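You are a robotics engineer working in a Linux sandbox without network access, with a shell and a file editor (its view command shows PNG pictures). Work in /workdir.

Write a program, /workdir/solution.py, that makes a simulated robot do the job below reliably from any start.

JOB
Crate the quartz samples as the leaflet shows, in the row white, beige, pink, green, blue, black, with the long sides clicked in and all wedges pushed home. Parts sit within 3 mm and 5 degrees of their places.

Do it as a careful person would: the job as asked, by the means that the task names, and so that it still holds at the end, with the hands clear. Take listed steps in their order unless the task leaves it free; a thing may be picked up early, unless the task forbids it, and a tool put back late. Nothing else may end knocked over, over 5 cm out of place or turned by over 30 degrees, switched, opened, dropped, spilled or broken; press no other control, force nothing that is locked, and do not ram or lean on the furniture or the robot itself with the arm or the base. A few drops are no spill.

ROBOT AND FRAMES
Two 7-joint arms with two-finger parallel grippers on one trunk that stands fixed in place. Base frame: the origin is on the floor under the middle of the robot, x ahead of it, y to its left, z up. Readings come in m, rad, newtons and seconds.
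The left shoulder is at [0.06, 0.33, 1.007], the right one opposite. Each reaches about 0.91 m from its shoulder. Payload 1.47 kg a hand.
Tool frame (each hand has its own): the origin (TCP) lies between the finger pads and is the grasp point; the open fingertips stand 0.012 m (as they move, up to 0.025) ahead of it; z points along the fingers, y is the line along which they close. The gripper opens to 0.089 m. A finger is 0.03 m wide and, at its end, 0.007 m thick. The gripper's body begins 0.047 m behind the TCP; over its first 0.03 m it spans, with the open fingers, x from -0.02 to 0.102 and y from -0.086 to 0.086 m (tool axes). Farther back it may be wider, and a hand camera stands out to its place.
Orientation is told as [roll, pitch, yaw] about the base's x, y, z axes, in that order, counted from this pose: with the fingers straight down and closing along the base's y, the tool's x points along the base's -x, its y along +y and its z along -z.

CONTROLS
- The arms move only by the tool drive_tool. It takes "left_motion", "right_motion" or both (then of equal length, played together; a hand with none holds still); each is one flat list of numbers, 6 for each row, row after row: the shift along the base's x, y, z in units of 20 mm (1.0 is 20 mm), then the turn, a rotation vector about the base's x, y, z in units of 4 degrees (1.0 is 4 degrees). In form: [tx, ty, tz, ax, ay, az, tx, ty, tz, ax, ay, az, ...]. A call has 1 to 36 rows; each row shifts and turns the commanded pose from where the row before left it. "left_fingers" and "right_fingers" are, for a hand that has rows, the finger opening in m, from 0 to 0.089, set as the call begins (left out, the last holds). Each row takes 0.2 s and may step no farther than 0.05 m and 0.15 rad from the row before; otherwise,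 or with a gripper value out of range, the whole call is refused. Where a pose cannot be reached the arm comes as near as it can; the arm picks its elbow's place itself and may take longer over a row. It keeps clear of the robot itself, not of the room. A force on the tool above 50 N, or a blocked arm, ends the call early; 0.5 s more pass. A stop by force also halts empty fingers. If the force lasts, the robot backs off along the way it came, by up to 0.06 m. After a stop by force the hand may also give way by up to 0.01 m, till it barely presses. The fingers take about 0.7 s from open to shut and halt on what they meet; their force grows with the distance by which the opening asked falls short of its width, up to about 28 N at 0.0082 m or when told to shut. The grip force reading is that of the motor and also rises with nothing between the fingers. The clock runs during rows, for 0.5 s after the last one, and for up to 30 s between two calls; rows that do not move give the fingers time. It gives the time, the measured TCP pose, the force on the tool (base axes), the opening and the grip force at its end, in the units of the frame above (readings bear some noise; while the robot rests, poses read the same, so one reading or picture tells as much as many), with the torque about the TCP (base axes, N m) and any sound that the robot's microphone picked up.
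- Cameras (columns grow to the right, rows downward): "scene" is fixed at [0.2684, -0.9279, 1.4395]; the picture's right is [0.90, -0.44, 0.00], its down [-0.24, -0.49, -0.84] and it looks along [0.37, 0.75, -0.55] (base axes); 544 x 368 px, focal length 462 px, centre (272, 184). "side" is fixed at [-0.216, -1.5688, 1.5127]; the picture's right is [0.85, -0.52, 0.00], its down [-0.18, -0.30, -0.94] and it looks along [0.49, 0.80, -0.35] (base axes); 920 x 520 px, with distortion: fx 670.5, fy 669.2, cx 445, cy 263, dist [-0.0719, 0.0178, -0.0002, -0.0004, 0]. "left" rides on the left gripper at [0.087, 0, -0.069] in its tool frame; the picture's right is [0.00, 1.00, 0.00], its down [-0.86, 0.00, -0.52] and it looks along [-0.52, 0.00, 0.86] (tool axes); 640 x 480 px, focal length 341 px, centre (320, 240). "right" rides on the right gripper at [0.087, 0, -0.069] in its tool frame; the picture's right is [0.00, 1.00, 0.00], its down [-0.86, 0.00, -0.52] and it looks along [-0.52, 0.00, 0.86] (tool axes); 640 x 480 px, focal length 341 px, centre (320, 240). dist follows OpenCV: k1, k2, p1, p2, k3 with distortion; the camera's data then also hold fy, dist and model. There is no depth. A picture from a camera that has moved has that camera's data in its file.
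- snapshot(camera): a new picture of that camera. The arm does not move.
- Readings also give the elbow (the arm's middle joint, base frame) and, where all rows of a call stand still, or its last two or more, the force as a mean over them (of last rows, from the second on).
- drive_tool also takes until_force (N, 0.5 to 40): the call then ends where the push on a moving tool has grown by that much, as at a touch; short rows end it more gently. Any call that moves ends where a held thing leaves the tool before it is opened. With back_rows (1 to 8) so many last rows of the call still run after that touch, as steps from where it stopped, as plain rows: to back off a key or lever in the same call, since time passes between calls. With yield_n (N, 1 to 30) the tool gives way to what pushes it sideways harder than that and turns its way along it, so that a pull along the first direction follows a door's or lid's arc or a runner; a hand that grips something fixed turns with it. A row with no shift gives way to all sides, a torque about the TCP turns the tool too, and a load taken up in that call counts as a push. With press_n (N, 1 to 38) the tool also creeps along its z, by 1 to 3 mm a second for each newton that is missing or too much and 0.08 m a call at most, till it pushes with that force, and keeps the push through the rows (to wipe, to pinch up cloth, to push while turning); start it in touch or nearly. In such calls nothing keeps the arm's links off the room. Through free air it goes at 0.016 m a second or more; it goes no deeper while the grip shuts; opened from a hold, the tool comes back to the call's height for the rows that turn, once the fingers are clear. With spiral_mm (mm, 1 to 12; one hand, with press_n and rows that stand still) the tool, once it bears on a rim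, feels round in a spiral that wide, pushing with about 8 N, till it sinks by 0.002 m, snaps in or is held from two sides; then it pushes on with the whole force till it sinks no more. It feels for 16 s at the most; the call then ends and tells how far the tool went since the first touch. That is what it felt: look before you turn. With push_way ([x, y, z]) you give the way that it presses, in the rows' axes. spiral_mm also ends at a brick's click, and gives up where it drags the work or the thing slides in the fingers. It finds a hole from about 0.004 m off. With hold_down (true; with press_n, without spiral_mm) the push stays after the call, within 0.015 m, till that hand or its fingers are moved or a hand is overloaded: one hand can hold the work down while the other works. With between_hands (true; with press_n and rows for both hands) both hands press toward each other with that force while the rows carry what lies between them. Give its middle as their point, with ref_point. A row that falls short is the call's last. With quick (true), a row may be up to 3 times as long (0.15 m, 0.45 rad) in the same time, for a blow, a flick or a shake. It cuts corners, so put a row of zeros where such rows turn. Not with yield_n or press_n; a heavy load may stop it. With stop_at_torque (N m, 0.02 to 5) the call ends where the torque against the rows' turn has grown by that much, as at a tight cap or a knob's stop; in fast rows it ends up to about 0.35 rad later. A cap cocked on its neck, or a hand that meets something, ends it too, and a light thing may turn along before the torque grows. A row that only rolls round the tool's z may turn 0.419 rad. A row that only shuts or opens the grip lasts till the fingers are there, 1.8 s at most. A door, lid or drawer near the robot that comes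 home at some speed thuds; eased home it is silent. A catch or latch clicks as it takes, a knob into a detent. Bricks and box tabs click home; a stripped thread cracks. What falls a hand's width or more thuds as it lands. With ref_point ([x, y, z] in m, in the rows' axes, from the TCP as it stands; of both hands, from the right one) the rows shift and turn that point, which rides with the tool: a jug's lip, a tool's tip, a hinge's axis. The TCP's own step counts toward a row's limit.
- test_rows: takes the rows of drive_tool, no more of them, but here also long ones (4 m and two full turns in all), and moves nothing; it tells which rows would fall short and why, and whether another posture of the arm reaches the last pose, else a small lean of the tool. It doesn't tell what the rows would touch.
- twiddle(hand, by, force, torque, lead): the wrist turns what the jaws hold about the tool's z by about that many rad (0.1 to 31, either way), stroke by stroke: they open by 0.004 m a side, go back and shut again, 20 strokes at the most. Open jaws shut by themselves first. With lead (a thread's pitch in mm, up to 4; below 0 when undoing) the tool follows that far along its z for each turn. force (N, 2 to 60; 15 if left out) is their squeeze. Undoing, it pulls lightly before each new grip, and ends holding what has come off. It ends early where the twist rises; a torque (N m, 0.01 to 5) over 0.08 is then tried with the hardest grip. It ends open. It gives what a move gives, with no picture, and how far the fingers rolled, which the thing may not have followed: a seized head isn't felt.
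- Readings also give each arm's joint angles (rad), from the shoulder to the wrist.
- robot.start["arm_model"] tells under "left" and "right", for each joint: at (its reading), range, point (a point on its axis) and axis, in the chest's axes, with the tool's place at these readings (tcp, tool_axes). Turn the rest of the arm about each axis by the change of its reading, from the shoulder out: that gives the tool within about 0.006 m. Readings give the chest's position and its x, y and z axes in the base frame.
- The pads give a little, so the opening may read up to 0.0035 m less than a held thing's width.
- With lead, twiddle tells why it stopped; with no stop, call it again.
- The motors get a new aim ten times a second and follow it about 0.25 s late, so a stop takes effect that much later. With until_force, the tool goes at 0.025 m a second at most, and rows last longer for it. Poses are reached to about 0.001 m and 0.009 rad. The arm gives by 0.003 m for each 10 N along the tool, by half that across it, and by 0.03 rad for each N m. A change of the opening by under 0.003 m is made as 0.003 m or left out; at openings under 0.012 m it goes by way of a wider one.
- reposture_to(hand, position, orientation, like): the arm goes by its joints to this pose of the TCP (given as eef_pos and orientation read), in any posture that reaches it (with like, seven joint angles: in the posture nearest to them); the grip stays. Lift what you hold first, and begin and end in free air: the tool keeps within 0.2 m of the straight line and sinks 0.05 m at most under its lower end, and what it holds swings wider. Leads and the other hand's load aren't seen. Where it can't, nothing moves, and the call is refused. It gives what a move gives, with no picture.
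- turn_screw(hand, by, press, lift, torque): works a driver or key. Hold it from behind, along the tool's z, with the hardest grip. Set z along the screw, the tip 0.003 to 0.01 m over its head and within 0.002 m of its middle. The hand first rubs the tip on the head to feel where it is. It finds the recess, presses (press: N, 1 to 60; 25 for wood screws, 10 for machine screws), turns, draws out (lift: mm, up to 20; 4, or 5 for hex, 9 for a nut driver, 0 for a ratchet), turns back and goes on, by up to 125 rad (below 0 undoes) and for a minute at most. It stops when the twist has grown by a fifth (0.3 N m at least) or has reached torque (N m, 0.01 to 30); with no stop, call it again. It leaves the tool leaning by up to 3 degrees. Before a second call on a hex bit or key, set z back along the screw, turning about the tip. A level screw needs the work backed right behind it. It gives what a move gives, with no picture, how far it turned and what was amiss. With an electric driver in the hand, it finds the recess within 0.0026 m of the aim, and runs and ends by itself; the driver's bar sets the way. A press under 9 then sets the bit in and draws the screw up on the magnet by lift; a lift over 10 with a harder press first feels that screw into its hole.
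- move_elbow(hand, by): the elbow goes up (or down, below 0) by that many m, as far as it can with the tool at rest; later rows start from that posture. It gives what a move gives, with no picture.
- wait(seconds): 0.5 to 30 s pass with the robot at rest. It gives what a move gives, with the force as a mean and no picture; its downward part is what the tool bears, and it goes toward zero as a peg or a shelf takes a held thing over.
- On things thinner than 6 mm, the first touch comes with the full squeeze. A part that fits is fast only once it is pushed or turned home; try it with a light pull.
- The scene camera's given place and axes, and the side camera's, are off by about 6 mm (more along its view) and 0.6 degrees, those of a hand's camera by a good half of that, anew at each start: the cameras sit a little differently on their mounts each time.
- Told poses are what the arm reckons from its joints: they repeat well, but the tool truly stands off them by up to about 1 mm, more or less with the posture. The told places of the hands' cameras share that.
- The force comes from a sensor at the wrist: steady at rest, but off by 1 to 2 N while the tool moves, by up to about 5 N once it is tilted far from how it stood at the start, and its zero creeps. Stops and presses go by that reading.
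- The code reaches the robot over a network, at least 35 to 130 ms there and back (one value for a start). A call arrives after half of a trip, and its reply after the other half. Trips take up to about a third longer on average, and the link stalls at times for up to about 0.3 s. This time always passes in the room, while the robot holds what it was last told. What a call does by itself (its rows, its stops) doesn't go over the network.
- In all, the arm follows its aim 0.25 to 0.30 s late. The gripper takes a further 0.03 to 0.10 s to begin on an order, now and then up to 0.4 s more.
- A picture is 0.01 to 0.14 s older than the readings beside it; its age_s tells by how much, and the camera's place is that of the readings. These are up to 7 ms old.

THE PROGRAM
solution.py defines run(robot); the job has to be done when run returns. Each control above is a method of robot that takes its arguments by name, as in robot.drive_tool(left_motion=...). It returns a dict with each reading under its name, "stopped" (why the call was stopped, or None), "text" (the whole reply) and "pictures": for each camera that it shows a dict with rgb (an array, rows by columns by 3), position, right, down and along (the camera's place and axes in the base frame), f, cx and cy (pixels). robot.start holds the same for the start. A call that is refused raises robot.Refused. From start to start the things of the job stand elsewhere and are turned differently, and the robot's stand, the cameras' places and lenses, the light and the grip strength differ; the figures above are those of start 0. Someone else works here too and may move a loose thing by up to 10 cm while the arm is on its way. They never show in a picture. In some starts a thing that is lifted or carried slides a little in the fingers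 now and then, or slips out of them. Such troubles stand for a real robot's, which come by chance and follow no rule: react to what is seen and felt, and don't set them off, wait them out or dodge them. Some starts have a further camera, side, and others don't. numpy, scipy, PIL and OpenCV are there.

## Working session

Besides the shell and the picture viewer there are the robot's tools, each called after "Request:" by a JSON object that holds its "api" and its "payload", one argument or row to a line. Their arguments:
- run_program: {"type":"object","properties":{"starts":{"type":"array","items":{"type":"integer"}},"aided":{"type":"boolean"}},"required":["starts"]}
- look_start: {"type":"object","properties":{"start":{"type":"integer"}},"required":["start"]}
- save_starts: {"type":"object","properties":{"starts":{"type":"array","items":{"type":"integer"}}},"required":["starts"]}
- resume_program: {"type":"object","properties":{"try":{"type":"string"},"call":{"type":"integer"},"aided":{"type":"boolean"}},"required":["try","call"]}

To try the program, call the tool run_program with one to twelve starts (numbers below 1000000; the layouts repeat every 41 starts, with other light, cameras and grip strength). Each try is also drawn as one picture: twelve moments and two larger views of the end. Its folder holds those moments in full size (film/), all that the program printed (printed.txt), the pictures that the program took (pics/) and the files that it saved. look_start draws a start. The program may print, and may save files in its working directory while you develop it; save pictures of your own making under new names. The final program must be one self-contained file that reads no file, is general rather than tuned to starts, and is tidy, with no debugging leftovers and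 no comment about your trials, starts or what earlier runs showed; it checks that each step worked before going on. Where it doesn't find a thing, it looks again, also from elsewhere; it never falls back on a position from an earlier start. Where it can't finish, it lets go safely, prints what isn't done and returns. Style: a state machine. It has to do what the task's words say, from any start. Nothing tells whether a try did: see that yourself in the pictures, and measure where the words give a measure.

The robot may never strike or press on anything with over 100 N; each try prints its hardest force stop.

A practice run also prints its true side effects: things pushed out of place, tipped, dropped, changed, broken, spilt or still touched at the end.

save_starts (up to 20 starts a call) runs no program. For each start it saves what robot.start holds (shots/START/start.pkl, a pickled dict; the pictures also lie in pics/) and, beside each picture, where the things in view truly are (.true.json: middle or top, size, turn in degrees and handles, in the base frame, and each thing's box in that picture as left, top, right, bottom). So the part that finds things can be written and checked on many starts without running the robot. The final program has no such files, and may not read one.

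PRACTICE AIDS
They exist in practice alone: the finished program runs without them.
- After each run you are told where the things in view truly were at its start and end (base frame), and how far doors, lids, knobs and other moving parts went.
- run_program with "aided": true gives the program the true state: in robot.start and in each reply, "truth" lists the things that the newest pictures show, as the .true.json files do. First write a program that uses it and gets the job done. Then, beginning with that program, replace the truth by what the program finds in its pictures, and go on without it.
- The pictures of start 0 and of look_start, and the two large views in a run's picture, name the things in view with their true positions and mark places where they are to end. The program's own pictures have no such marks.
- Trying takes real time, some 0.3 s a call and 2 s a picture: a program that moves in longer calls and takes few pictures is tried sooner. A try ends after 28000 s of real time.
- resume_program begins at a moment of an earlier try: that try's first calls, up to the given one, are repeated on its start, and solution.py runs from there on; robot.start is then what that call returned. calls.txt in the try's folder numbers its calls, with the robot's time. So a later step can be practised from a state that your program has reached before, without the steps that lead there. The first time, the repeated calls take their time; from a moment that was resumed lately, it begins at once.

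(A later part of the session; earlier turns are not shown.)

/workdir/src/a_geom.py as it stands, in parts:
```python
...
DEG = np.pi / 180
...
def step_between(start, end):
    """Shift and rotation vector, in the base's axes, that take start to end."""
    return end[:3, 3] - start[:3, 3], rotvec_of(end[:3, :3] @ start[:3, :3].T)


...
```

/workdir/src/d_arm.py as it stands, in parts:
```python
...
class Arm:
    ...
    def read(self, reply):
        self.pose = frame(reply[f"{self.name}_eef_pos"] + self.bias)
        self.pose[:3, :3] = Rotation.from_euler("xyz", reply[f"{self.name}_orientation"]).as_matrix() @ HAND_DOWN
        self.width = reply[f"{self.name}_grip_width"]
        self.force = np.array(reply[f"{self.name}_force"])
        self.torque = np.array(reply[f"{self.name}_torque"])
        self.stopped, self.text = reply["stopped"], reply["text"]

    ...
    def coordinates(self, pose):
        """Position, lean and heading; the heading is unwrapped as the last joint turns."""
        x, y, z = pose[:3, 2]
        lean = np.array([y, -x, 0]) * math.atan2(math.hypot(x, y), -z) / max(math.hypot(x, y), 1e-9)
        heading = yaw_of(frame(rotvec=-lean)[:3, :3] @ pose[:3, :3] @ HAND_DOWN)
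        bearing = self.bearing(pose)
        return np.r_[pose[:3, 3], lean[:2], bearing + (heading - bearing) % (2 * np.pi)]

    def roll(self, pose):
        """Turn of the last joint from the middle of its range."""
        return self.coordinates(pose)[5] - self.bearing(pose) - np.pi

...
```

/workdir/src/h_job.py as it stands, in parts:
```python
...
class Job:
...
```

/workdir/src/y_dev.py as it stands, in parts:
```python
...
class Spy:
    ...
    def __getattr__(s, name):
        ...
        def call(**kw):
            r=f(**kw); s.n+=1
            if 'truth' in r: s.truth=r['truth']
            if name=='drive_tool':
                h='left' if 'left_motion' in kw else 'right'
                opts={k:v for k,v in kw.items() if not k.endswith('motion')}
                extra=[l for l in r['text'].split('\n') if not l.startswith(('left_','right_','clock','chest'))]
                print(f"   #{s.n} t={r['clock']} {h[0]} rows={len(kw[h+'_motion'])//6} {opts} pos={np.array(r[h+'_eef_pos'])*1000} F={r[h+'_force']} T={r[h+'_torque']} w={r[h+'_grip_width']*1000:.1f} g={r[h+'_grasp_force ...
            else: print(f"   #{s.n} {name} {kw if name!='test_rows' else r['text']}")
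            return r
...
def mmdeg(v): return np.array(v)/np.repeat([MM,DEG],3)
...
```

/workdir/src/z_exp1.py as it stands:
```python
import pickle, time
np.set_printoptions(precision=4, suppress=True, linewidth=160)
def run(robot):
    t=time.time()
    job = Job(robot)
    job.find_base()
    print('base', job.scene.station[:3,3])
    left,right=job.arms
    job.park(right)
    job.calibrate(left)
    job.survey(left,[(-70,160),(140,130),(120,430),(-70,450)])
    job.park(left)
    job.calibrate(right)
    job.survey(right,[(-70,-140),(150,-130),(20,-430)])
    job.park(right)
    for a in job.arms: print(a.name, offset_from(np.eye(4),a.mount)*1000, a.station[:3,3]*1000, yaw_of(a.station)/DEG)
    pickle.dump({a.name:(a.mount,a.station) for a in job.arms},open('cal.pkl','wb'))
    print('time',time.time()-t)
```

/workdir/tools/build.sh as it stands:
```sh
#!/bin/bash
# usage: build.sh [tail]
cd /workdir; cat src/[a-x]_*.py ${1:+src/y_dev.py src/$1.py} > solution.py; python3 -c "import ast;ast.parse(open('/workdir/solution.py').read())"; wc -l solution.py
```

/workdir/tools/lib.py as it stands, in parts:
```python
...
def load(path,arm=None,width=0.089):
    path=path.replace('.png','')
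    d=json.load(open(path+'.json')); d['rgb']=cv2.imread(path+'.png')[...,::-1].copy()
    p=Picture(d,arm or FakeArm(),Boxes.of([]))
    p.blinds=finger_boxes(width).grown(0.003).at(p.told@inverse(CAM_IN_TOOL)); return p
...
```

Request:
{"api": "run_program", "payload": {
  "starts": [18,12,19,22,25,33,34,36,15,3],
  "aided": true
}}

```text
start 18: the program ran to its end; ended at 71 s after 37 calls; force stops 0; side effects: none; picture: runs/009_start18/film.png
truly, at the start (base frame, m): notched comb middle [0.5, 0.07, 0.766], turned -90.0 degrees; short crate end middle [0.562, 0.38, 0.798], turned 0.0 degrees; notched comb middle [0.544, 0.07, 0.766], turned -90.0 degrees; short crate end middle [0.738, 0.38, 0.798], turned 0.0 degrees; padded batten middle [0.686, 0.237, 0.747], turned -177.0 degrees; white quartz sample middle [0.675, -0.145, 0.786], turned -90.0 degrees; beige quartz sample middle [0.525, -0.145, 0.786], turned -90.0 degrees; pink quartz sample middle [0.775, -0.145, 0.786], turned -90.0 degrees; green quartz sample middle [0.575, -0.145, 0.786], turned -90.0 degrees; blue quartz sample middle [0.725, -0.145, 0.786], turned -90.0 degrees; black quartz sample middle [0.625, -0.145, 0.786], turned -90.0 degrees; slotted crate lid middle [0.721, -0.383, 0.753], turned 39.0 degrees; red crate wedge middle [0.64, 0.294, 0.75], turned 113.0 degrees; red crate wedge middle [0.498, 0.211, 0.75], turned 4.0 degrees; red crate wedge middle [0.815, 0.015, 0.75], turned 4.0 degrees; red crate wedge middle [0.515, -0.286, 0.75], turned -8.0 degrees
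truly, at the end (base frame, m): notched comb middle [0.5, 0.07, 0.766], turned -90.0 degrees; short crate end middle [0.562, 0.38, 0.798], turned 0.0 degrees; padded batten middle [0.641, 0.564, 0.747], turned -158.0 degrees; notched comb middle [0.544, 0.07, 0.766], turned -90.0 degrees; short crate end middle [0.738, 0.38, 0.798], turned 0.0 degrees; padded batten middle [0.686, 0.237, 0.747], turned -177.0 degrees; white quartz sample middle [0.675, -0.145, 0.786], turned -90.0 degrees; beige quartz sample middle [0.525, -0.145, 0.786], turned -90.0 degrees; pink quartz sample middle [0.775, -0.145, 0.786], turned -90.0 degrees; green quartz sample middle [0.575, -0.145, 0.786], turned -90.0 degrees; blue quartz sample middle [0.725, -0.145, 0.786], turned -90.0 degrees; black quartz sample middle [0.625, -0.145, 0.786], turned -90.0 degrees; slotted crate lid middle [0.721, -0.383, 0.753], turned 39.0 degrees; red crate wedge middle [0.64, 0.294, 0.75], turned 113.0 degrees; red crate wedge middle [0.498, 0.211, 0.75], turned 4.0 degrees; red crate wedge middle [0.815, 0.015, 0.75], turned 4.0 degrees
base [0.6737 0.0703 0.7834]
left [-1.3941 -1.5864  5.6131  4.3933  1.5151 -9.4561] [674.6067  69.6328 776.2418] 0.23783979440229416
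right [-2.6857  0.1399 -1.6883 -0.9628 -7.5692  0.522 ] [675.6008  69.2095 775.2244] -0.03525885816398729
time 47.760987758636475

start 12: the program ran to its end; ended at 72 s after 37 calls; force stops 0; side effects: none; picture: runs/009_start12/film.png
truly, at the start (base frame, m): notched comb middle [0.45, -0.03, 0.766], turned -90.0 degrees; short crate end middle [0.512, 0.28, 0.798], turned 0.0 degrees; padded batten middle [0.651, 0.236, 0.747], turned 0.0 degrees; notched comb middle [0.494, -0.03, 0.766], turned -90.0 degrees; short crate end middle [0.688, 0.28, 0.798], turned 0.0 degrees; padded batten middle [0.844, 0.078, 0.747], turned -66.0 degrees; white quartz sample middle [0.625, -0.245, 0.786], turned -90.0 degrees; beige quartz sample middle [0.475, -0.245, 0.786], turned -90.0 degrees; pink quartz sample middle [0.725, -0.245, 0.786], turned -90.0 degrees; green quartz sample middle [0.525, -0.245, 0.786], turned -90.0 degrees; blue quartz sample middle [0.675, -0.245, 0.786], turned -90.0 degrees; black quartz sample middle [0.575, -0.245, 0.786], turned -90.0 degrees; slotted crate lid middle [0.643, -0.427, 0.753], turned -166.0 degrees; red crate wedge middle [0.443, 0.171, 0.75], turned -2.0 degrees; red crate wedge middle [0.672, 0.406, 0.75], turned -85.0 degrees; red crate wedge middle [0.649, 0.148, 0.75], turned 83.0 degrees
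truly, at the end (base frame, m): notched comb middle [0.45, -0.03, 0.766], turned -90.0 degrees; short crate end middle [0.512, 0.28, 0.798], turned 0.0 degrees; padded batten middle [0.651, 0.236, 0.747], turned 0.0 degrees; notched comb middle [0.494, -0.03, 0.766], turned -90.0 degrees; short crate end middle [0.688, 0.28, 0.798], turned 0.0 degrees; padded batten middle [0.844, 0.078, 0.747], turned -66.0 degrees; white quartz sample middle [0.625, -0.245, 0.786], turned -90.0 degrees; beige quartz sample middle [0.475, -0.245, 0.786], turned -90.0 degrees; pink quartz sample middle [0.725, -0.245, 0.786], turned -90.0 degrees; green quartz sample middle [0.525, -0.245, 0.786], turned -90.0 degrees; blue quartz sample middle [0.675, -0.245, 0.786], turned -90.0 degrees; black quartz sample middle [0.575, -0.245, 0.786], turned -90.0 degrees; slotted crate lid middle [0.643, -0.427, 0.753], turned -166.0 degrees; red crate wedge middle [0.443, 0.171, 0.75], turned -2.0 degrees; red crate wedge middle [0.672, 0.406, 0.75], turned -85.0 degrees; red crate wedge middle [0.649, 0.148, 0.75], turned 83.0 degrees
base [ 0.6242 -0.0331  0.7774]
left [ 3.4354  2.3556 -0.6937  8.5596 -1.4147 -0.5934] [623.5321 -30.0569 776.5532] 0.0792859475786514
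right [-2.3046 -1.7126 -3.4496  5.3389  0.1765 -1.4494] [624.263  -30.7624 775.7831] -0.0609198193822017
time 47.31236553192139

start 19: the program crashed; ended at 4 s after 1 calls; force stops 0; side effects: none; picture: runs/009_start19/film.png
truly, at the start (base frame, m): notched comb middle [0.5, -0.031, 0.766], turned -89.0 degrees; short crate end middle [0.562, 0.28, 0.798], turned 0.0 degrees; padded batten middle [0.876, 0.055, 0.747], turned -32.0 degrees; notched comb middle [0.544, -0.03, 0.766], turned -90.0 degrees; short crate end middle [0.738, 0.28, 0.798], turned 0.0 degrees; padded batten middle [0.631, 0.21, 0.747], turned 3.0 degrees; white quartz sample middle [0.675, -0.245, 0.786], turned -90.0 degrees; beige quartz sample middle [0.525, -0.245, 0.786], turned -90.0 degrees; pink quartz sample middle [0.775, -0.245, 0.786], turned -90.0 degrees; green quartz sample middle [0.575, -0.245, 0.786], turned -90.0 degrees; blue quartz sample middle [0.725, -0.245, 0.786], turned -90.0 degrees; black quartz sample middle [0.625, -0.245, 0.786], turned -90.0 degrees; slotted crate lid middle [0.646, -0.499, 0.753], turned -9.0 degrees; red crate wedge middle [0.662, 0.158, 0.75], turned -115.0 degrees; red crate wedge middle [0.741, 0.158, 0.75], turned -89.0 degrees; red crate wedge middle [0.576, 0.152, 0.75], turned 128.0 degrees
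truly, at the end (base frame, m): notched comb middle [0.5, -0.031, 0.766], turned -89.0 degrees; short crate end middle [0.562, 0.28, 0.798], turned 0.0 degrees; padded batten middle [0.876, 0.055, 0.747], turned -32.0 degrees; notched comb middle [0.544, -0.03, 0.766], turned -90.0 degrees; short crate end middle [0.738, 0.28, 0.798], turned 0.0 degrees; padded batten middle [0.631, 0.21, 0.747], turned 3.0 degrees; white quartz sample middle [0.675, -0.245, 0.786], turned -90.0 degrees; beige quartz sample middle [0.525, -0.245, 0.786], turned -90.0 degrees; pink quartz sample middle [0.775, -0.245, 0.786], turned -90.0 degrees; green quartz sample middle [0.575, -0.245, 0.786], turned -90.0 degrees; blue quartz sample middle [0.725, -0.245, 0.786], turned -90.0 degrees; black quartz sample middle [0.625, -0.245, 0.786], turned -90.0 degrees; slotted crate lid middle [0.646, -0.499, 0.753], turned -9.0 degrees; red crate wedge middle [0.662, 0.158, 0.75], turned -115.0 degrees; red crate wedge middle [0.741, 0.158, 0.75], turned -89.0 degrees; red crate wedge middle [0.576, 0.152, 0.75], turned 128.0 degrees
base [ 0.6828 -0.0266  0.7783]
Traceback (most recent call last):
  File "solution.py", line 1159, in run
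    job.park(right)
    ~~~~~~~~^^^^^^^
  File "solution.py", line 1074, in park
    self.travel(arm, goal, WIDE_OPEN)
    ~~~~~~~~~~~^^^^^^^^^^^^^^^^^^^^^^
  File "solution.py", line 1069, in travel
    raise Trouble("the arm fell short")
<run_path>.Trouble: the arm fell short

start 22: the program ran to its end; ended at 79 s after 37 calls; force stops 0; side effects: none; picture: runs/009_start22/film.png
truly, at the start (base frame, m): notched comb middle [0.35, 0.02, 0.766], turned -90.0 degrees; short crate end middle [0.412, 0.33, 0.798], turned 0.0 degrees; padded batten middle [0.618, 0.184, 0.747], turned 0.0 degrees; notched comb middle [0.394, 0.02, 0.766], turned -90.0 degrees; short crate end middle [0.588, 0.33, 0.798], turned 0.0 degrees; padded batten middle [0.547, 0.252, 0.747], turned -4.0 degrees; white quartz sample middle [0.525, -0.195, 0.786], turned -90.0 degrees; beige quartz sample middle [0.375, -0.195, 0.786], turned -90.0 degrees; pink quartz sample middle [0.625, -0.195, 0.786], turned -90.0 degrees; green quartz sample middle [0.425, -0.195, 0.786], turned -90.0 degrees; blue quartz sample middle [0.575, -0.195, 0.786], turned -90.0 degrees; black quartz sample middle [0.475, -0.195, 0.786], turned -90.0 degrees; slotted crate lid middle [0.501, -0.435, 0.753], turned -31.0 degrees; red crate wedge middle [0.359, 0.187, 0.75], turned 136.0 degrees; red crate wedge middle [0.429, 0.515, 0.75], turned 137.0 degrees; red crate wedge middle [0.386, -0.121, 0.75], turned 86.0 degrees
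truly, at the end (base frame, m): notched comb middle [0.35, 0.02, 0.766], turned -90.0 degrees; short crate end middle [0.412, 0.33, 0.798], turned 0.0 degrees; padded batten middle [0.618, 0.184, 0.747], turned 0.0 degrees; notched comb middle [0.394, 0.02, 0.766], turned -90.0 degrees; short crate end middle [0.588, 0.33, 0.798], turned 0.0 degrees; padded batten middle [0.547, 0.252, 0.747], turned -4.0 degrees; white quartz sample middle [0.525, -0.195, 0.786], turned -90.0 degrees; beige quartz sample middle [0.375, -0.195, 0.786], turned -90.0 degrees; pink quartz sample middle [0.625, -0.195, 0.786], turned -90.0 degrees; green quartz sample middle [0.425, -0.195, 0.786], turned -90.0 degrees; blue quartz sample middle [0.575, -0.195, 0.786], turned -90.0 degrees; black quartz sample middle [0.475, -0.195, 0.786], turned -90.0 degrees; slotted crate lid middle [0.501, -0.435, 0.753], turned -31.0 degrees; red crate wedge middle [0.359, 0.187, 0.75], turned 136.0 degrees; red crate wedge middle [0.429, 0.515, 0.75], turned 137.0 degrees; red crate wedge middle [0.386, -0.121, 0.75], turned 86.0 degrees
base [0.5226 0.0214 0.7814]
left [ 0.1992 -0.5703  7.0951 -1.9837 -1.7014  1.4248] [526.1974  20.7904 775.966 ] 0.06449404533684262
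right [ 1.3238 -1.4932  0.6787  4.2886  3.7827 -6.691 ] [525.1412  21.202  775.7922] 0.22907425235041948
time 46.871283292770386

start 25: the program ran to its end; ended at 72 s after 37 calls; force stops 0; side effects: none; picture: runs/009_start25/film.png
truly, at the start (base frame, m): notched comb middle [0.4, 0.07, 0.766], turned -90.0 degrees; short crate end middle [0.462, 0.38, 0.798], turned 0.0 degrees; padded batten middle [0.715, 0.531, 0.747], turned -4.0 degrees; notched comb middle [0.444, 0.07, 0.766], turned -90.0 degrees; short crate end middle [0.638, 0.38, 0.798], turned 0.0 degrees; padded batten middle [0.79, 0.09, 0.747], turned 54.0 degrees; white quartz sample middle [0.575, -0.145, 0.786], turned -90.0 degrees; beige quartz sample middle [0.425, -0.145, 0.786], turned -90.0 degrees; pink quartz sample middle [0.675, -0.145, 0.786], turned -90.0 degrees; green quartz sample middle [0.475, -0.145, 0.786], turned -90.0 degrees; blue quartz sample middle [0.625, -0.145, 0.786], turned -90.0 degrees; black quartz sample middle [0.525, -0.145, 0.786], turned -90.0 degrees; slotted crate lid middle [0.567, -0.373, 0.753], turned 109.0 degrees; red crate wedge middle [0.54, 0.549, 0.75], turned 146.0 degrees; red crate wedge middle [0.378, 0.286, 0.75], turned 174.0 degrees; red crate wedge middle [0.524, 0.301, 0.75], turned 24.0 degrees
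truly, at the end (base frame, m): notched comb middle [0.4, 0.07, 0.766], turned -90.0 degrees; short crate end middle [0.462, 0.38, 0.798], turned 0.0 degrees; padded batten middle [0.715, 0.531, 0.747], turned -4.0 degrees; notched comb middle [0.444, 0.07, 0.766], turned -90.0 degrees; short crate end middle [0.638, 0.38, 0.798], turned 0.0 degrees; padded batten middle [0.79, 0.09, 0.747], turned 54.0 degrees; white quartz sample middle [0.575, -0.145, 0.786], turned -90.0 degrees; beige quartz sample middle [0.425, -0.145, 0.786], turned -90.0 degrees; pink quartz sample middle [0.675, -0.145, 0.786], turned -90.0 degrees; green quartz sample middle [0.475, -0.145, 0.786], turned -90.0 degrees; blue quartz sample middle [0.625, -0.145, 0.786], turned -90.0 degrees; black quartz sample middle [0.525, -0.145, 0.786], turned -90.0 degrees; slotted crate lid middle [0.567, -0.373, 0.753], turned 109.0 degrees; red crate wedge middle [0.54, 0.549, 0.75], turned 146.0 degrees; red crate wedge middle [0.378, 0.286, 0.75], turned 174.0 degrees; red crate wedge middle [0.524, 0.301, 0.75], turned 24.0 degrees
base [0.5777 0.0678 0.7775]
left [-0.992  -1.7713 -0.6484  0.952   5.134   3.8227] [576.3863  69.5078 775.8589] -0.26998846180631864
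right [  2.8294  -1.5964   1.4438   0.8704 -11.1057  -5.2659] [575.3057  70.4546 775.848 ] -0.13968590108145382
time 46.566768169403076

start 33: the program ran to its end; ended at 70 s after 37 calls; force stops 0; side effects: none; picture: runs/009_start33/film.png
truly, at the start (base frame, m): notched comb middle [0.5, -0.08, 0.766], turned -90.0 degrees; short crate end middle [0.562, 0.23, 0.798], turned 0.0 degrees; padded batten middle [0.642, 0.178, 0.747], turned -2.0 degrees; notched comb middle [0.544, -0.08, 0.766], turned -90.0 degrees; short crate end middle [0.738, 0.23, 0.798], turned 0.0 degrees; padded batten middle [0.456, 0.06, 0.747], turned 86.0 degrees; white quartz sample middle [0.675, -0.295, 0.786], turned -90.0 degrees; beige quartz sample middle [0.525, -0.295, 0.786], turned -90.0 degrees; pink quartz sample middle [0.775, -0.295, 0.786], turned -90.0 degrees; green quartz sample middle [0.575, -0.295, 0.786], turned -90.0 degrees; blue quartz sample middle [0.725, -0.295, 0.786], turned -90.0 degrees; black quartz sample middle [0.625, -0.295, 0.786], turned -90.0 degrees; slotted crate lid middle [0.637, -0.518, 0.753], turned -111.0 degrees; red crate wedge middle [0.739, 0.399, 0.75], turned 8.0 degrees; red crate wedge middle [0.548, 0.103, 0.75], turned -127.0 degrees; red crate wedge middle [0.814, 0.089, 0.75], turned 47.0 degrees
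truly, at the end (base frame, m): notched comb middle [0.5, -0.08, 0.766], turned -90.0 degrees; short crate end middle [0.562, 0.23, 0.798], turned 0.0 degrees; padded batten middle [0.642, 0.178, 0.747], turned -2.0 degrees; notched comb middle [0.544, -0.08, 0.766], turned -90.0 degrees; short crate end middle [0.738, 0.23, 0.798], turned 0.0 degrees; padded batten middle [0.456, 0.06, 0.747], turned 86.0 degrees; white quartz sample middle [0.675, -0.295, 0.786], turned -90.0 degrees; beige quartz sample middle [0.525, -0.295, 0.786], turned -90.0 degrees; pink quartz sample middle [0.775, -0.295, 0.786], turned -90.0 degrees; green quartz sample middle [0.575, -0.295, 0.786], turned -90.0 degrees; blue quartz sample middle [0.725, -0.295, 0.786], turned -90.0 degrees; black quartz sample middle [0.625, -0.295, 0.786], turned -90.0 degrees; slotted crate lid middle [0.637, -0.518, 0.753], turned -111.0 degrees; red crate wedge middle [0.739, 0.399, 0.75], turned 8.0 degrees; red crate wedge middle [0.548, 0.103, 0.75], turned -127.0 degrees; red crate wedge middle [0.814, 0.089, 0.75], turned 47.0 degrees
base [ 0.6797 -0.0813  0.7759]
left [-0.0668  0.1576 -3.7582  6.5609 -0.449   4.7149] [676.3988 -81.3306 775.8042] -0.12643982536584586
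right [ 0.8865  0.5497 -1.0427  3.1335  0.204   3.3019] [676.3867 -79.1714 776.5869] -0.27771411853727784
time 44.42633390426636

start 34: the program ran to its end; ended at 71 s after 37 calls; force stops 0; side effects: none; picture: runs/009_start34/film.png
truly, at the start (base frame, m): notched comb middle [0.5, 0.12, 0.766], turned -90.0 degrees; short crate end middle [0.562, 0.43, 0.798], turned 0.0 degrees; padded batten middle [0.674, 0.365, 0.747], turned 0.0 degrees; notched comb middle [0.544, 0.12, 0.766], turned -90.0 degrees; short crate end middle [0.738, 0.43, 0.798], turned 0.0 degrees; padded batten middle [0.805, 0.142, 0.747], turned -79.0 degrees; white quartz sample middle [0.675, -0.095, 0.786], turned -90.0 degrees; beige quartz sample middle [0.525, -0.095, 0.786], turned -90.0 degrees; pink quartz sample middle [0.775, -0.095, 0.786], turned -90.0 degrees; green quartz sample middle [0.575, -0.095, 0.786], turned -90.0 degrees; blue quartz sample middle [0.725, -0.095, 0.786], turned -90.0 degrees; black quartz sample middle [0.625, -0.095, 0.786], turned -90.0 degrees; slotted crate lid middle [0.635, -0.307, 0.753], turned -162.0 degrees; red crate wedge middle [0.608, 0.588, 0.75], turned -91.0 degrees; red crate wedge middle [0.72, 0.288, 0.75], turned 78.0 degrees; red crate wedge middle [0.52, 0.351, 0.75], turned 139.0 degrees
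truly, at the end (base frame, m): notched comb middle [0.5, 0.12, 0.766], turned -90.0 degrees; short crate end middle [0.562, 0.43, 0.798], turned 0.0 degrees; padded batten middle [0.674, 0.365, 0.747], turned 0.0 degrees; notched comb middle [0.544, 0.12, 0.766], turned -90.0 degrees; short crate end middle [0.738, 0.43, 0.798], turned 0.0 degrees; padded batten middle [0.805, 0.142, 0.747], turned -79.0 degrees; white quartz sample middle [0.675, -0.095, 0.786], turned -90.0 degrees; beige quartz sample middle [0.525, -0.095, 0.786], turned -90.0 degrees; pink quartz sample middle [0.775, -0.095, 0.786], turned -90.0 degrees; green quartz sample middle [0.575, -0.095, 0.786], turned -90.0 degrees; blue quartz sample middle [0.725, -0.095, 0.786], turned -90.0 degrees; black quartz sample middle [0.625, -0.095, 0.786], turned -90.0 degrees; slotted crate lid middle [0.635, -0.307, 0.753], turned -162.0 degrees; red crate wedge middle [0.608, 0.588, 0.75], turned -91.0 degrees; red crate wedge middle [0.72, 0.288, 0.75], turned 78.0 degrees; red crate wedge middle [0.52, 0.351, 0.75], turned 139.0 degrees
base [0.6758 0.1176 0.7763]
left [-0.7179 -0.2252 -2.6753  6.1168  8.1509 -7.9642] [674.3409 120.7177 775.7348] 0.035086011614128436
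right [ 0.6508  0.5923 -1.0909  2.8354 -1.1495 -1.649 ] [674.1331 120.9865 776.7125] 0.07998810516272539
time 43.725791215896606

start 36: the program crashed; ended at 48 s after 23 calls; force stops 0; side effects: none; picture: runs/009_start36/film.png
truly, at the start (base frame, m): notched comb middle [0.4, -0.03, 0.766], turned -90.0 degrees; short crate end middle [0.462, 0.28, 0.798], turned 0.0 degrees; padded batten middle [0.638, 0.224, 0.747], turned 174.0 degrees; notched comb middle [0.444, -0.03, 0.766], turned -90.0 degrees; short crate end middle [0.638, 0.28, 0.798], turned 0.0 degrees; padded batten middle [0.682, 0.151, 0.747], turned 12.0 degrees; white quartz sample middle [0.575, -0.245, 0.786], turned -90.0 degrees; beige quartz sample middle [0.425, -0.245, 0.786], turned -90.0 degrees; pink quartz sample middle [0.675, -0.245, 0.786], turned -90.0 degrees; green quartz sample middle [0.475, -0.245, 0.786], turned -90.0 degrees; blue quartz sample middle [0.625, -0.245, 0.786], turned -90.0 degrees; black quartz sample middle [0.525, -0.245, 0.786], turned -90.0 degrees; slotted crate lid middle [0.603, -0.495, 0.753], turned 9.0 degrees; red crate wedge middle [0.339, -0.021, 0.75], turned 15.0 degrees; red crate wedge middle [0.433, 0.213, 0.75], turned 149.0 degrees; red crate wedge middle [0.44, 0.136, 0.75], turned 104.0 degrees
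truly, at the end (base frame, m): notched comb middle [0.4, -0.03, 0.766], turned -90.0 degrees; short crate end middle [0.462, 0.28, 0.798], turned 0.0 degrees; padded batten middle [0.638, 0.224, 0.747], turned 174.0 degrees; notched comb middle [0.444, -0.03, 0.766], turned -90.0 degrees; short crate end middle [0.638, 0.28, 0.798], turned 0.0 degrees; padded batten middle [0.682, 0.151, 0.747], turned 12.0 degrees; white quartz sample middle [0.575, -0.245, 0.786], turned -90.0 degrees; beige quartz sample middle [0.425, -0.245, 0.786], turned -90.0 degrees; pink quartz sample middle [0.675, -0.245, 0.786], turned -90.0 degrees; green quartz sample middle [0.475, -0.245, 0.786], turned -90.0 degrees; blue quartz sample middle [0.625, -0.245, 0.786], turned -90.0 degrees; black quartz sample middle [0.525, -0.245, 0.786], turned -90.0 degrees; slotted crate lid middle [0.603, -0.495, 0.753], turned 9.0 degrees; red crate wedge middle [0.339, -0.021, 0.75], turned 15.0 degrees; red crate wedge middle [0.433, 0.213, 0.75], turned 149.0 degrees; red crate wedge middle [0.44, 0.136, 0.75], turned 104.0 degrees
base [ 0.5785 -0.0277  0.7677]
Traceback (most recent call last):
  File "solution.py", line 1163, in run
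    job.calibrate(right)
    ~~~~~~~~~~~~~^^^^^^^
  File "solution.py", line 1096, in calibrate
    self.travel(arm, view, WIDE_OPEN)
    ~~~~~~~~~~~^^^^^^^^^^^^^^^^^^^^^^
  File "solution.py", line 1069, in travel
    raise Trouble("the arm fell short")
<run_path>.Trouble: the arm fell short

start 15: the program crashed; ended at 48 s after 23 calls; force stops 0; side effects: none; picture: runs/009_start15/film.png
truly, at the start (base frame, m): notched comb middle [0.35, 0.07, 0.766], turned -90.0 degrees; short crate end middle [0.412, 0.38, 0.798], turned 0.0 degrees; padded batten middle [0.557, 0.335, 0.747], turned 4.0 degrees; notched comb middle [0.394, 0.07, 0.766], turned -90.0 degrees; short crate end middle [0.588, 0.38, 0.798], turned 0.0 degrees; padded batten middle [0.665, 0.231, 0.747], turned -2.0 degrees; white quartz sample middle [0.525, -0.145, 0.786], turned -90.0 degrees; beige quartz sample middle [0.375, -0.145, 0.786], turned -90.0 degrees; pink quartz sample middle [0.625, -0.145, 0.786], turned -90.0 degrees; green quartz sample middle [0.425, -0.145, 0.786], turned -90.0 degrees; blue quartz sample middle [0.575, -0.145, 0.786], turned -90.0 degrees; black quartz sample middle [0.475, -0.145, 0.786], turned -90.0 degrees; slotted crate lid middle [0.503, -0.36, 0.753], turned -92.0 degrees; red crate wedge middle [0.684, 0.069, 0.75], turned 113.0 degrees; red crate wedge middle [0.407, 0.234, 0.75], turned -174.0 degrees; red crate wedge middle [0.661, -0.039, 0.75], turned 147.0 degrees
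truly, at the end (base frame, m): notched comb middle [0.35, 0.07, 0.766], turned -90.0 degrees; short crate end middle [0.412, 0.38, 0.798], turned 0.0 degrees; padded batten middle [0.557, 0.335, 0.747], turned 4.0 degrees; notched comb middle [0.394, 0.07, 0.766], turned -90.0 degrees; short crate end middle [0.588, 0.38, 0.798], turned 0.0 degrees; padded batten middle [0.665, 0.231, 0.747], turned -2.0 degrees; white quartz sample middle [0.525, -0.145, 0.786], turned -90.0 degrees; beige quartz sample middle [0.375, -0.145, 0.786], turned -90.0 degrees; pink quartz sample middle [0.625, -0.145, 0.786], turned -90.0 degrees; green quartz sample middle [0.425, -0.145, 0.786], turned -90.0 degrees; blue quartz sample middle [0.575, -0.145, 0.786], turned -90.0 degrees; black quartz sample middle [0.475, -0.145, 0.786], turned -90.0 degrees; slotted crate lid middle [0.503, -0.36, 0.753], turned -92.0 degrees; red crate wedge middle [0.486, 0.53, 0.75], turned -2.0 degrees; red crate wedge middle [0.684, 0.069, 0.75], turned 113.0 degrees; red crate wedge middle [0.407, 0.234, 0.75], turned -174.0 degrees
base [0.5237 0.0689 0.7728]
Traceback (most recent call last):
  File "solution.py", line 1163, in run
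    job.calibrate(right)
    ~~~~~~~~~~~~~^^^^^^^
  File "solution.py", line 1096, in calibrate
    self.travel(arm, view, WIDE_OPEN)
    ~~~~~~~~~~~^^^^^^^^^^^^^^^^^^^^^^
  File "solution.py", line 1069, in travel
    raise Trouble("the arm fell short")
<run_path>.Trouble: the arm fell short

start 3: the program ran to its end; ended at 76 s after 37 calls; force stops 0; side effects: none; picture: runs/009_start3/film.png
truly, at the start (base frame, m): notched comb middle [0.45, 0.02, 0.766], turned -90.0 degrees; short crate end middle [0.512, 0.33, 0.798], turned 0.0 degrees; padded batten middle [0.787, 0.077, 0.747], turned -88.0 degrees; notched comb middle [0.494, 0.02, 0.766], turned -90.0 degrees; short crate end middle [0.688, 0.33, 0.798], turned 0.0 degrees; padded batten middle [0.644, 0.23, 0.747], turned -25.0 degrees; white quartz sample middle [0.625, -0.195, 0.786], turned -90.0 degrees; beige quartz sample middle [0.475, -0.195, 0.786], turned -90.0 degrees; pink quartz sample middle [0.725, -0.195, 0.786], turned -90.0 degrees; green quartz sample middle [0.525, -0.195, 0.786], turned -90.0 degrees; blue quartz sample middle [0.675, -0.195, 0.786], turned -90.0 degrees; black quartz sample middle [0.575, -0.195, 0.786], turned -90.0 degrees; slotted crate lid middle [0.597, -0.437, 0.753], turned 137.0 degrees; red crate wedge middle [0.725, 0.499, 0.75], turned -68.0 degrees; red crate wedge middle [0.494, 0.165, 0.75], turned 14.0 degrees; red crate wedge middle [0.417, -0.043, 0.75], turned -9.0 degrees
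truly, at the end (base frame, m): notched comb middle [0.45, 0.02, 0.766], turned -90.0 degrees; short crate end middle [0.512, 0.33, 0.798], turned 0.0 degrees; padded batten middle [0.787, 0.077, 0.747], turned -88.0 degrees; notched comb middle [0.494, 0.02, 0.766], turned -90.0 degrees; short crate end middle [0.688, 0.33, 0.798], turned 0.0 degrees; padded batten middle [0.644, 0.23, 0.747], turned -25.0 degrees; white quartz sample middle [0.625, -0.195, 0.786], turned -90.0 degrees; beige quartz sample middle [0.475, -0.195, 0.786], turned -90.0 degrees; pink quartz sample middle [0.725, -0.195, 0.786], turned -90.0 degrees; green quartz sample middle [0.525, -0.195, 0.786], turned -90.0 degrees; blue quartz sample middle [0.675, -0.195, 0.786], turned -90.0 degrees; black quartz sample middle [0.575, -0.195, 0.786], turned -90.0 degrees; slotted crate lid middle [0.597, -0.437, 0.753], turned 137.0 degrees; red crate wedge middle [0.725, 0.499, 0.75], turned -68.0 degrees; red crate wedge middle [0.494, 0.165, 0.75], turned 14.0 degrees; red crate wedge middle [0.417, -0.043, 0.75], turned -9.0 degrees
base [0.6248 0.0209 0.7757]
left [-0.8387  4.0072 -0.3974  3.3837 -1.9831  5.1051] [627.1087  19.9198 776.6504] -0.3057689612276588
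right [ 0.2926 -4.3399  1.0863  9.562  -7.214   5.1169] [625.7748  20.4923 775.862 ] -0.2800759188468747
time 44.5578088760376
```

```bash
cd /workdir; python3 - <<'E'
s=open('src/y_dev.py').read()
s=s.replace("""extra=[l for l in r['text'].split('\\n') if not l.startswith(('left_','right_','clock','chest'))]""","""extra=[l.split('; the commanded')[0].replace('the force on the tool changed by as much as was asked','FORCE') for l in r['text'].split('\\n') if not l.startswith(('left_','right_','clock','chest')) and 'joints allow' not in l]""")
s=s.replace("""J7={r[h+'_joint angles'][6]:.2f}", r['stopped'] or '', ""","""J={np.round(np.array(r[h+'_joint angles'])/DEG).astype(int)}", """)
s=s.replace("opts={k:v for k,v in kw.items() if not k.endswith('motion')}","opts=' '.join(f'{k.split(\"_\")[-1]}={np.round(v,4)}' for k,v in kw.items() if not k.endswith('motion'))")
open('src/y_dev.py','w').write(s)
s=open('src/z_exp1.py').read()
s=s.replace("job = Job(robot)","""job = Job(Spy(robot))
    tr=job.travel
    def travel(arm,goal,fingers=None):
        print('goal',mmdeg(arm.coordinates(goal)),'roll',arm.roll(goal)/DEG,'from',mmdeg(arm.coordinates(arm.pose)))
        try: tr(arm,goal,fingers)
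        except Trouble as e: print(e,mmdeg(np.r_[step_between(arm.pose,goal)]),arm.text)
    job.travel=travel""")
open('src/z_exp1.py','w').write(s)
E
tools/build.sh z_exp1; python3 -c "
import pickle
for s in range(40):
    d=pickle.load(open(f'/workdir/shots/{s}/start.pkl','rb')); print(s,d['right_eef_pos'],d['right_joint angles'][6],d['left_eef_pos'],d['left_joint angles'][6])" | sed -n '15,24p'
```

```text
1174 solution.py
14 [0.3717, -0.2756, 1.077] -2.431 [0.3892, 0.0453, 1.0568] -2.442
15 [0.4139, -0.2056, 1.0603] -2.421 [0.4734, 0.2476, 0.9966] -2.527
16 [0.3769, -0.2691, 1.0987] -2.431 [0.4855, 0.0915, 1.0861] -2.625
17 [0.4233, -0.3776, 1.0327] 2.691 [0.4497, 0.1084, 1.0157] -2.628
18 [0.4159, -0.2032, 1.0894] -2.436 [0.4396, 0.1445, 0.9954] -2.651
19 [0.4438, -0.3439, 1.0218] -2.728 [0.4459, 0.1249, 1.0344] -2.627
20 [0.43, -0.1716, 1.0589] -2.431 [0.3523, 0.1709, 1.0987] -2.484
21 [0.469, -0.314, 1.0388] -2.789 [0.4516, 0.1024, 1.0548] -2.618
22 [0.4444, -0.2313, 1.0045] -2.374 [0.4379, 0.1504, 1.0561] -2.653
23 [0.4143, -0.2061, 1.0558] -2.421 [0.3836, 0.0782, 1.0957] -2.473
```

Request:
{"api": "run_program", "payload": {
  "starts": [36],
  "aided": true
}}

```text
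start 36: the program ran to its end; ended at 75 s after 37 calls; force stops 0; side effects: none; picture: runs/010_start36/film.png
truly, at the start (base frame, m): notched comb middle [0.4, -0.03, 0.766], turned -90.0 degrees; short crate end middle [0.462, 0.28, 0.798], turned 0.0 degrees; padded batten middle [0.638, 0.224, 0.747], turned 174.0 degrees; notched comb middle [0.444, -0.03, 0.766], turned -90.0 degrees; short crate end middle [0.638, 0.28, 0.798], turned 0.0 degrees; padded batten middle [0.682, 0.151, 0.747], turned 12.0 degrees; white quartz sample middle [0.575, -0.245, 0.786], turned -90.0 degrees; beige quartz sample middle [0.425, -0.245, 0.786], turned -90.0 degrees; pink quartz sample middle [0.675, -0.245, 0.786], turned -90.0 degrees; green quartz sample middle [0.475, -0.245, 0.786], turned -90.0 degrees; blue quartz sample middle [0.625, -0.245, 0.786], turned -90.0 degrees; black quartz sample middle [0.525, -0.245, 0.786], turned -90.0 degrees; slotted crate lid middle [0.603, -0.495, 0.753], turned 9.0 degrees; red crate wedge middle [0.339, -0.021, 0.75], turned 15.0 degrees; red crate wedge middle [0.433, 0.213, 0.75], turned 149.0 degrees; red crate wedge middle [0.44, 0.136, 0.75], turned 104.0 degrees
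truly, at the end (base frame, m): notched comb middle [0.4, -0.03, 0.766], turned -90.0 degrees; short crate end middle [0.462, 0.28, 0.798], turned 0.0 degrees; padded batten middle [0.638, 0.224, 0.747], turned 174.0 degrees; notched comb middle [0.444, -0.03, 0.766], turned -90.0 degrees; short crate end middle [0.638, 0.28, 0.798], turned 0.0 degrees; padded batten middle [0.682, 0.151, 0.747], turned 12.0 degrees; white quartz sample middle [0.575, -0.245, 0.786], turned -90.0 degrees; beige quartz sample middle [0.425, -0.245, 0.786], turned -90.0 degrees; pink quartz sample middle [0.675, -0.245, 0.786], turned -90.0 degrees; green quartz sample middle [0.475, -0.245, 0.786], turned -90.0 degrees; blue quartz sample middle [0.625, -0.245, 0.786], turned -90.0 degrees; black quartz sample middle [0.525, -0.245, 0.786], turned -90.0 degrees; slotted crate lid middle [0.603, -0.495, 0.753], turned 9.0 degrees; red crate wedge middle [0.339, -0.021, 0.75], turned 15.0 degrees; red crate wedge middle [0.433, 0.213, 0.75], turned 149.0 degrees; red crate wedge middle [0.44, 0.136, 0.75], turned 104.0 degrees
2382] roll 0.0 from [530.7     25.3    963.3    -14.5771 -10.8049 315.1527]
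   #25 t=53.3 r rows=20 fingers=0.089 pos=[505.7 -69.  966.3] F=[-0.1, -0.3, 0.1] T=[0.04, 0.0, 0.03] w=88.9 g=0.1 J=[128 -68 -73 125 -80  74  49] 
   #26 snapshot {'camera': 'right'}
goal [ 580.8154 -121.534   959.9964   25.0498    0.7118  138.2382] roll -52.957281567859155 from [505.7    -69.     966.3     12.0562 -20.7602 210.2739]
   #27 t=57.5 r rows=17 fingers=0.089 pos=[ 580.4 -122.   960.4] F=[0.1, -0.2, 0.1] T=[0.03, 0.02, 0.02] w=88.9 g=0.1 J=[130 -73 -80 102 -56  76  94] 
   #28 snapshot {'camera': 'right'}
goal [ 609.3193 -102.882   964.848    19.0067   11.0791   66.2382] roll -127.61550336038515 from [ 580.4    -122.      960.4      24.9754    0.7417  138.2054]
   #29 t=61.1 r rows=14 fingers=0.089 pos=[ 609.7 -102.2  964. ] F=[-0.2, -0.2, -0.1] T=[0.03, -0.01, -0.02] w=88.9 g=0.1 J=[148 -62 -96  78 -40  85 157] 
   #30 snapshot {'camera': 'right'}
goal [ 420.2481 -200.6935 1059.5684    8.0962  -22.5932  199.715 ] roll 0.0 from [ 609.7    -102.2     964.       19.3563   10.9319   66.328 ]
   #31 t=67.0 r rows=25 fingers=0.089 pos=[ 420.7 -201.4 1061.3] F=[0.0, -0.2, 0.1] T=[0.04, 0.01, 0.03] w=88.9 g=0.2 J=[105 -77 -45 137 -66  93  51] 
   #32 snapshot {'camera': 'right'}
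goal [ 637.7794 -182.5781 1059.5684    5.9254  -23.257   194.2937] roll -2.5444437451708134e-14 from [ 420.7    -201.4    1061.3       8.1151  -22.8979  199.5145]
   #33 t=69.4 r rows=8 fingers=0.089 pos=[ 638.2 -182.1 1058.9] F=[0.1, -0.3, 0.4] T=[0.04, 0.04, 0.03] w=88.9 g=0.0 J=[130 -67 -70  98 -79  87  41] 
   #34 snapshot {'camera': 'right'}
goal [ 512.8849 -440.6672  999.8113   -5.7083  -23.3113  166.2406] roll 0.0 from [ 638.2    -182.1    1058.9       5.759   -23.0701  194.2765]
   #35 t=72.2 r rows=10 fingers=0.089 pos=[ 512.7 -440.9 1000.5] F=[0.2, -0.3, 0.4] T=[0.06, 0.06, 0.03] w=88.9 g=0.0 J=[ 83 -81 -60 131 -81  90  51] 
   #36 snapshot {'camera': 'right'}
goal [ 360.     -560.     1100.        0.      -17.1887  180.    ] roll 45.40721696136546 from [ 512.7    -440.9    1000.5      -5.2213  -23.5562  166.2229]
   #37 t=74.6 r rows=8 fingers=0.089 pos=[ 359.9 -560.5 1099.9] F=[0.2, 0.0, 0.2] T=[0.01, 0.05, 0.01] w=88.9 g=0.1 J=[ 65 -86 -40 121 -61 112  17] 
left [-1.3312 -0.5635 -8.9537  2.3628 -3.5528 -6.9546] [573.387  -30.5378 775.8167] -0.049039367851582985
right [-4.4298 -0.8651 -5.4692 -5.1946 -3.1427 -1.3899] [574.1578 -30.5973 775.6895] 0.013039511725253557
time 54.73337006568909
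```

```bash
cd /workdir; grep -v snapshot runs/010_start36/printed.txt | sed -e 's/F=.*g=[0-9.]*//' | cut -c1-260 | grep -v "^left_\|^chest"
```

```text
base [ 0.5785 -0.0277  0.7677]
goal [ 360.     -560.     1100.        0.      -17.1887  180.    ] roll 45.40721696136546 from [ 390.3    -248.2    1087.4       0.       -0.      360.1146]
   #1 t=7.1 r rows=29 fingers=0.089 pos=[ 358.6 -560.9 1100.8]  J=[ 11 -42 -38 127 -19  73 -20] 
goal [528.3314 -90.9697 956.7614  18.1083 -12.4935   1.397 ] roll -128.5142213487826 from [ 456.2      78.8    1022.3       0.       -0.        0.1146]
   #2 t=9.4 l rows=8 fingers=0.089 pos=[528.6 -91.4 956.8]  J=[  45   38    8   66  -26   83 -122] 
goal [499.331  -73.0993 951.9098  11.2937 -22.3708  73.397 ] roll -54.14373780745366 from [528.6    -91.4    956.8     18.1028 -12.5642   1.3564]
   #4 t=13.0 l rows=14 fingers=0.089 pos=[499.3 -72.8 952. ]  J=[ 52  21  -1  96 -28  60 -43] 
goal [514.7603  16.3107 958.1352 -13.6293 -19.7546 145.397 ] roll 0.0 from [499.3    -72.8    952.      11.1982 -22.253   73.4231]
   #6 t=17.1 l rows=17 fingers=0.089 pos=[514.2  15.2 958.2]  J=[ 42   2  -7 125   0  29   0] 
goal [473.4101 -38.9815 944.0213   4.4791 -32.2481 217.397 ] roll 91.3530918895273 from [514.2     15.2    958.2    -13.56   -19.8113 145.2241]
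   #8 t=21.1 l rows=16 fingers=0.089 pos=[473.4 -38.5 944.3]  J=[ 55   7  -5 119 -41  42 115] 
goal [623.8861  41.6645 955.8549 -18.1083  12.4935 253.397 ] roll 92.40240222893361 from [473.4    -38.5    944.3      4.5331 -32.0478 217.4915]
   #10 t=25.1 l rows=16 fingers=0.089 pos=[624.2  42.1 955.9]  J=[24 39 -8 64 26 84 87] 
goal [ 422.2788  166.2676 1059.6956   -9.8902  -21.8674  155.6637] roll 0.0 from [624.2     42.1    955.9    -18.0162  12.5616 253.4211]
   #12 t=30.0 l rows=20 fingers=0.089 pos=[ 422.   165.9 1060.9]  J=[ 31 -35  -6 141  -5  50   4] 
goal [ 629.4194  129.0369 1059.6956   -7.9924  -22.6301  160.548 ] roll 0.0 from [ 422.      165.9    1060.9     -10.2224  -21.7252  155.7019]
   #14 t=32.4 l rows=8 fingers=0.089 pos=[ 629.4  129.1 1059.6]  J=[ 29   6 -10 103   2  47  -1] 
goal [ 605.112   389.6929 1059.6956    2.6017  -23.8586  186.2234] roll -2.5444437451708134e-14 from [ 629.4     129.1    1059.6      -8.0796  -22.7892  160.2235]
   #16 t=35.2 l rows=10 fingers=0.089 pos=[ 604.5  389.9 1059.3]  J=[ 15  -4 -21 115  -3  46   2] 
goal [421.6418 403.0039 999.9385   4.7321 -23.5289 191.3716] roll -2.5444437451708134e-14 from [ 604.5     389.9    1059.3       2.9345  -23.5399  186.454 ]
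   #18 t=37.6 l rows=8 fingers=0.089 pos=[421.6 402.5 999.9]  J=[  7 -41 -17 154 -18  43  14] 
goal [ 360.      560.     1100.        0.      -17.1887  180.    ] roll -45.3181212644562 from [421.6    402.5    999.9      4.5578 -23.8623 191.0674]
   #20 t=40.0 l rows=8 fingers=0.089 pos=[ 360.5  560.4 1100.4]  J=[ 10 -41 -37 127 -18  72 -21] 
goal [ 538.9145 -130.4914  952.1079   31.093    -9.6554  282.2382] roll 92.89032776070194 from [ 358.6    -560.9    1100.8       0.1233  -17.1887  180.0407]
   #21 t=44.9 r rows=21 fingers=0.089 pos=[ 539.5 -130.6  952.6]  J=[107 -20 -89 128  12  34 -96] 
goal [529.8908  39.9943 963.9416 -19.0067 -11.0791 318.2382] roll 91.50296717067036 from [ 539.5    -130.6     952.6      30.9197   -9.7903  282.2444]
   #23 t=48.5 r rows=16 fingers=0.089 pos=[530.7  25.3 963.3]  J=[175 -62 -90  81 -76 106 -61] right hand out of reach, approached as far as the arm can: row 14 (row 14: joint 1 at its end (1 is at the shoulder); short by 0.012 m and 0.07 rad)
the arm fell short [-0.8092 14.6943  0.6416 -4.9818  0.5748  2.5206] clock: 48.5
right_eef_pos: [0.5307, 0.0253, 0.9633]
right_orientation: [-0.049, -0.313, -0.775]
right_force: [0.5, -0.1, 0.3]
right_torque: [0.03, 0.06, -0.01]
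right_grip_width: 0.0889
right_grasp_force: 0.1
right_joint angles: [3.06, -1.075, -1.564, 1.405, -1.33, 1.857, -1.059]
right_elbow: [0.3209, -0.2989, 1.1469]
right hand out of reach, approached as far as the arm can: row 14 (row 14: joint 1 at its end (1 is at the shoulder); short by 0.012 m and 0.07 rad)
right joints allow a turn about the tool's z of: [4.014, -1.92]
goal [506.4469 -69.5577 966.2219  12.0863 -20.7345 210.2382] roll 0.0 from [530.7     25.3    963.3    -14.5771 -10.8049 315.1527]
   #25 t=53.3 r rows=20 fingers=0.089 pos=[505.7 -69.  966.3]  J=[128 -68 -73 125 -80  74  49] 
goal [ 580.8154 -121.534   959.9964   25.0498    0.7118  138.2382] roll -52.957281567859155 from [505.7    -69.     966.3     12.0562 -20.7602 210.2739]
   #27 t=57.5 r rows=17 fingers=0.089 pos=[ 580.4 -122.   960.4]  J=[130 -73 -80 102 -56  76  94] 
goal [ 609.3193 -102.882   964.848    19.0067   11.0791   66.2382] roll -127.61550336038515 from [ 580.4    -122.      960.4      24.9754    0.7417  138.2054]
   #29 t=61.1 r rows=14 fingers=0.089 pos=[ 609.7 -102.2  964. ]  J=[148 -62 -96  78 -40  85 157] 
goal [ 420.2481 -200.6935 1059.5684    8.0962  -22.5932  199.715 ] roll 0.0 from [ 609.7    -102.2     964.       19.3563   10.9319   66.328 ]
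   #31 t=67.0 r rows=25 fingers=0.089 pos=[ 420.7 -201.4 1061.3]  J=[105 -77 -45 137 -66  93  51] 
goal [ 637.7794 -182.5781 1059.5684    5.9254  -23.257   194.2937] roll -2.5444437451708134e-14 from [ 420.7    -201.4    1061.3       8.1151  -22.8979  199.5145]
   #33 t=69.4 r rows=8 fingers=0.089 pos=[ 638.2 -182.1 1058.9]  J=[130 -67 -70  98 -79  87  41] 
goal [ 512.8849 -440.6672  999.8113   -5.7083  -23.3113  166.2406] roll 0.0 from [ 638.2    -182.1    1058.9       5.759   -23.0701  194.2765]
   #35 t=72.2 r rows=10 fingers=0.089 pos=[ 512.7 -440.9 1000.5]  J=[ 83 -81 -60 131 -81  90  51] 
goal [ 360.     -560.     1100.        0.      -17.1887  180.    ] roll 45.40721696136546 from [ 512.7    -440.9    1000.5      -5.2213  -23.5562  166.2229]
   #37 t=74.6 r rows=8 fingers=0.089 pos=[ 359.9 -560.5 1099.9]  J=[ 65 -86 -40 121 -61 112  17] 
left [-1.3312 -0.5635 -8.9537  2.3628 -3.5528 -6.9546] [573.387  -30.5378 775.8167] -0.049039367851582985
right [-4.4298 -0.8651 -5.4692 -5.1946 -3.1427 -1.3899] [574.1578 -30.5973 775.6895] 0.013039511725253557
time 54.73337006568909
```

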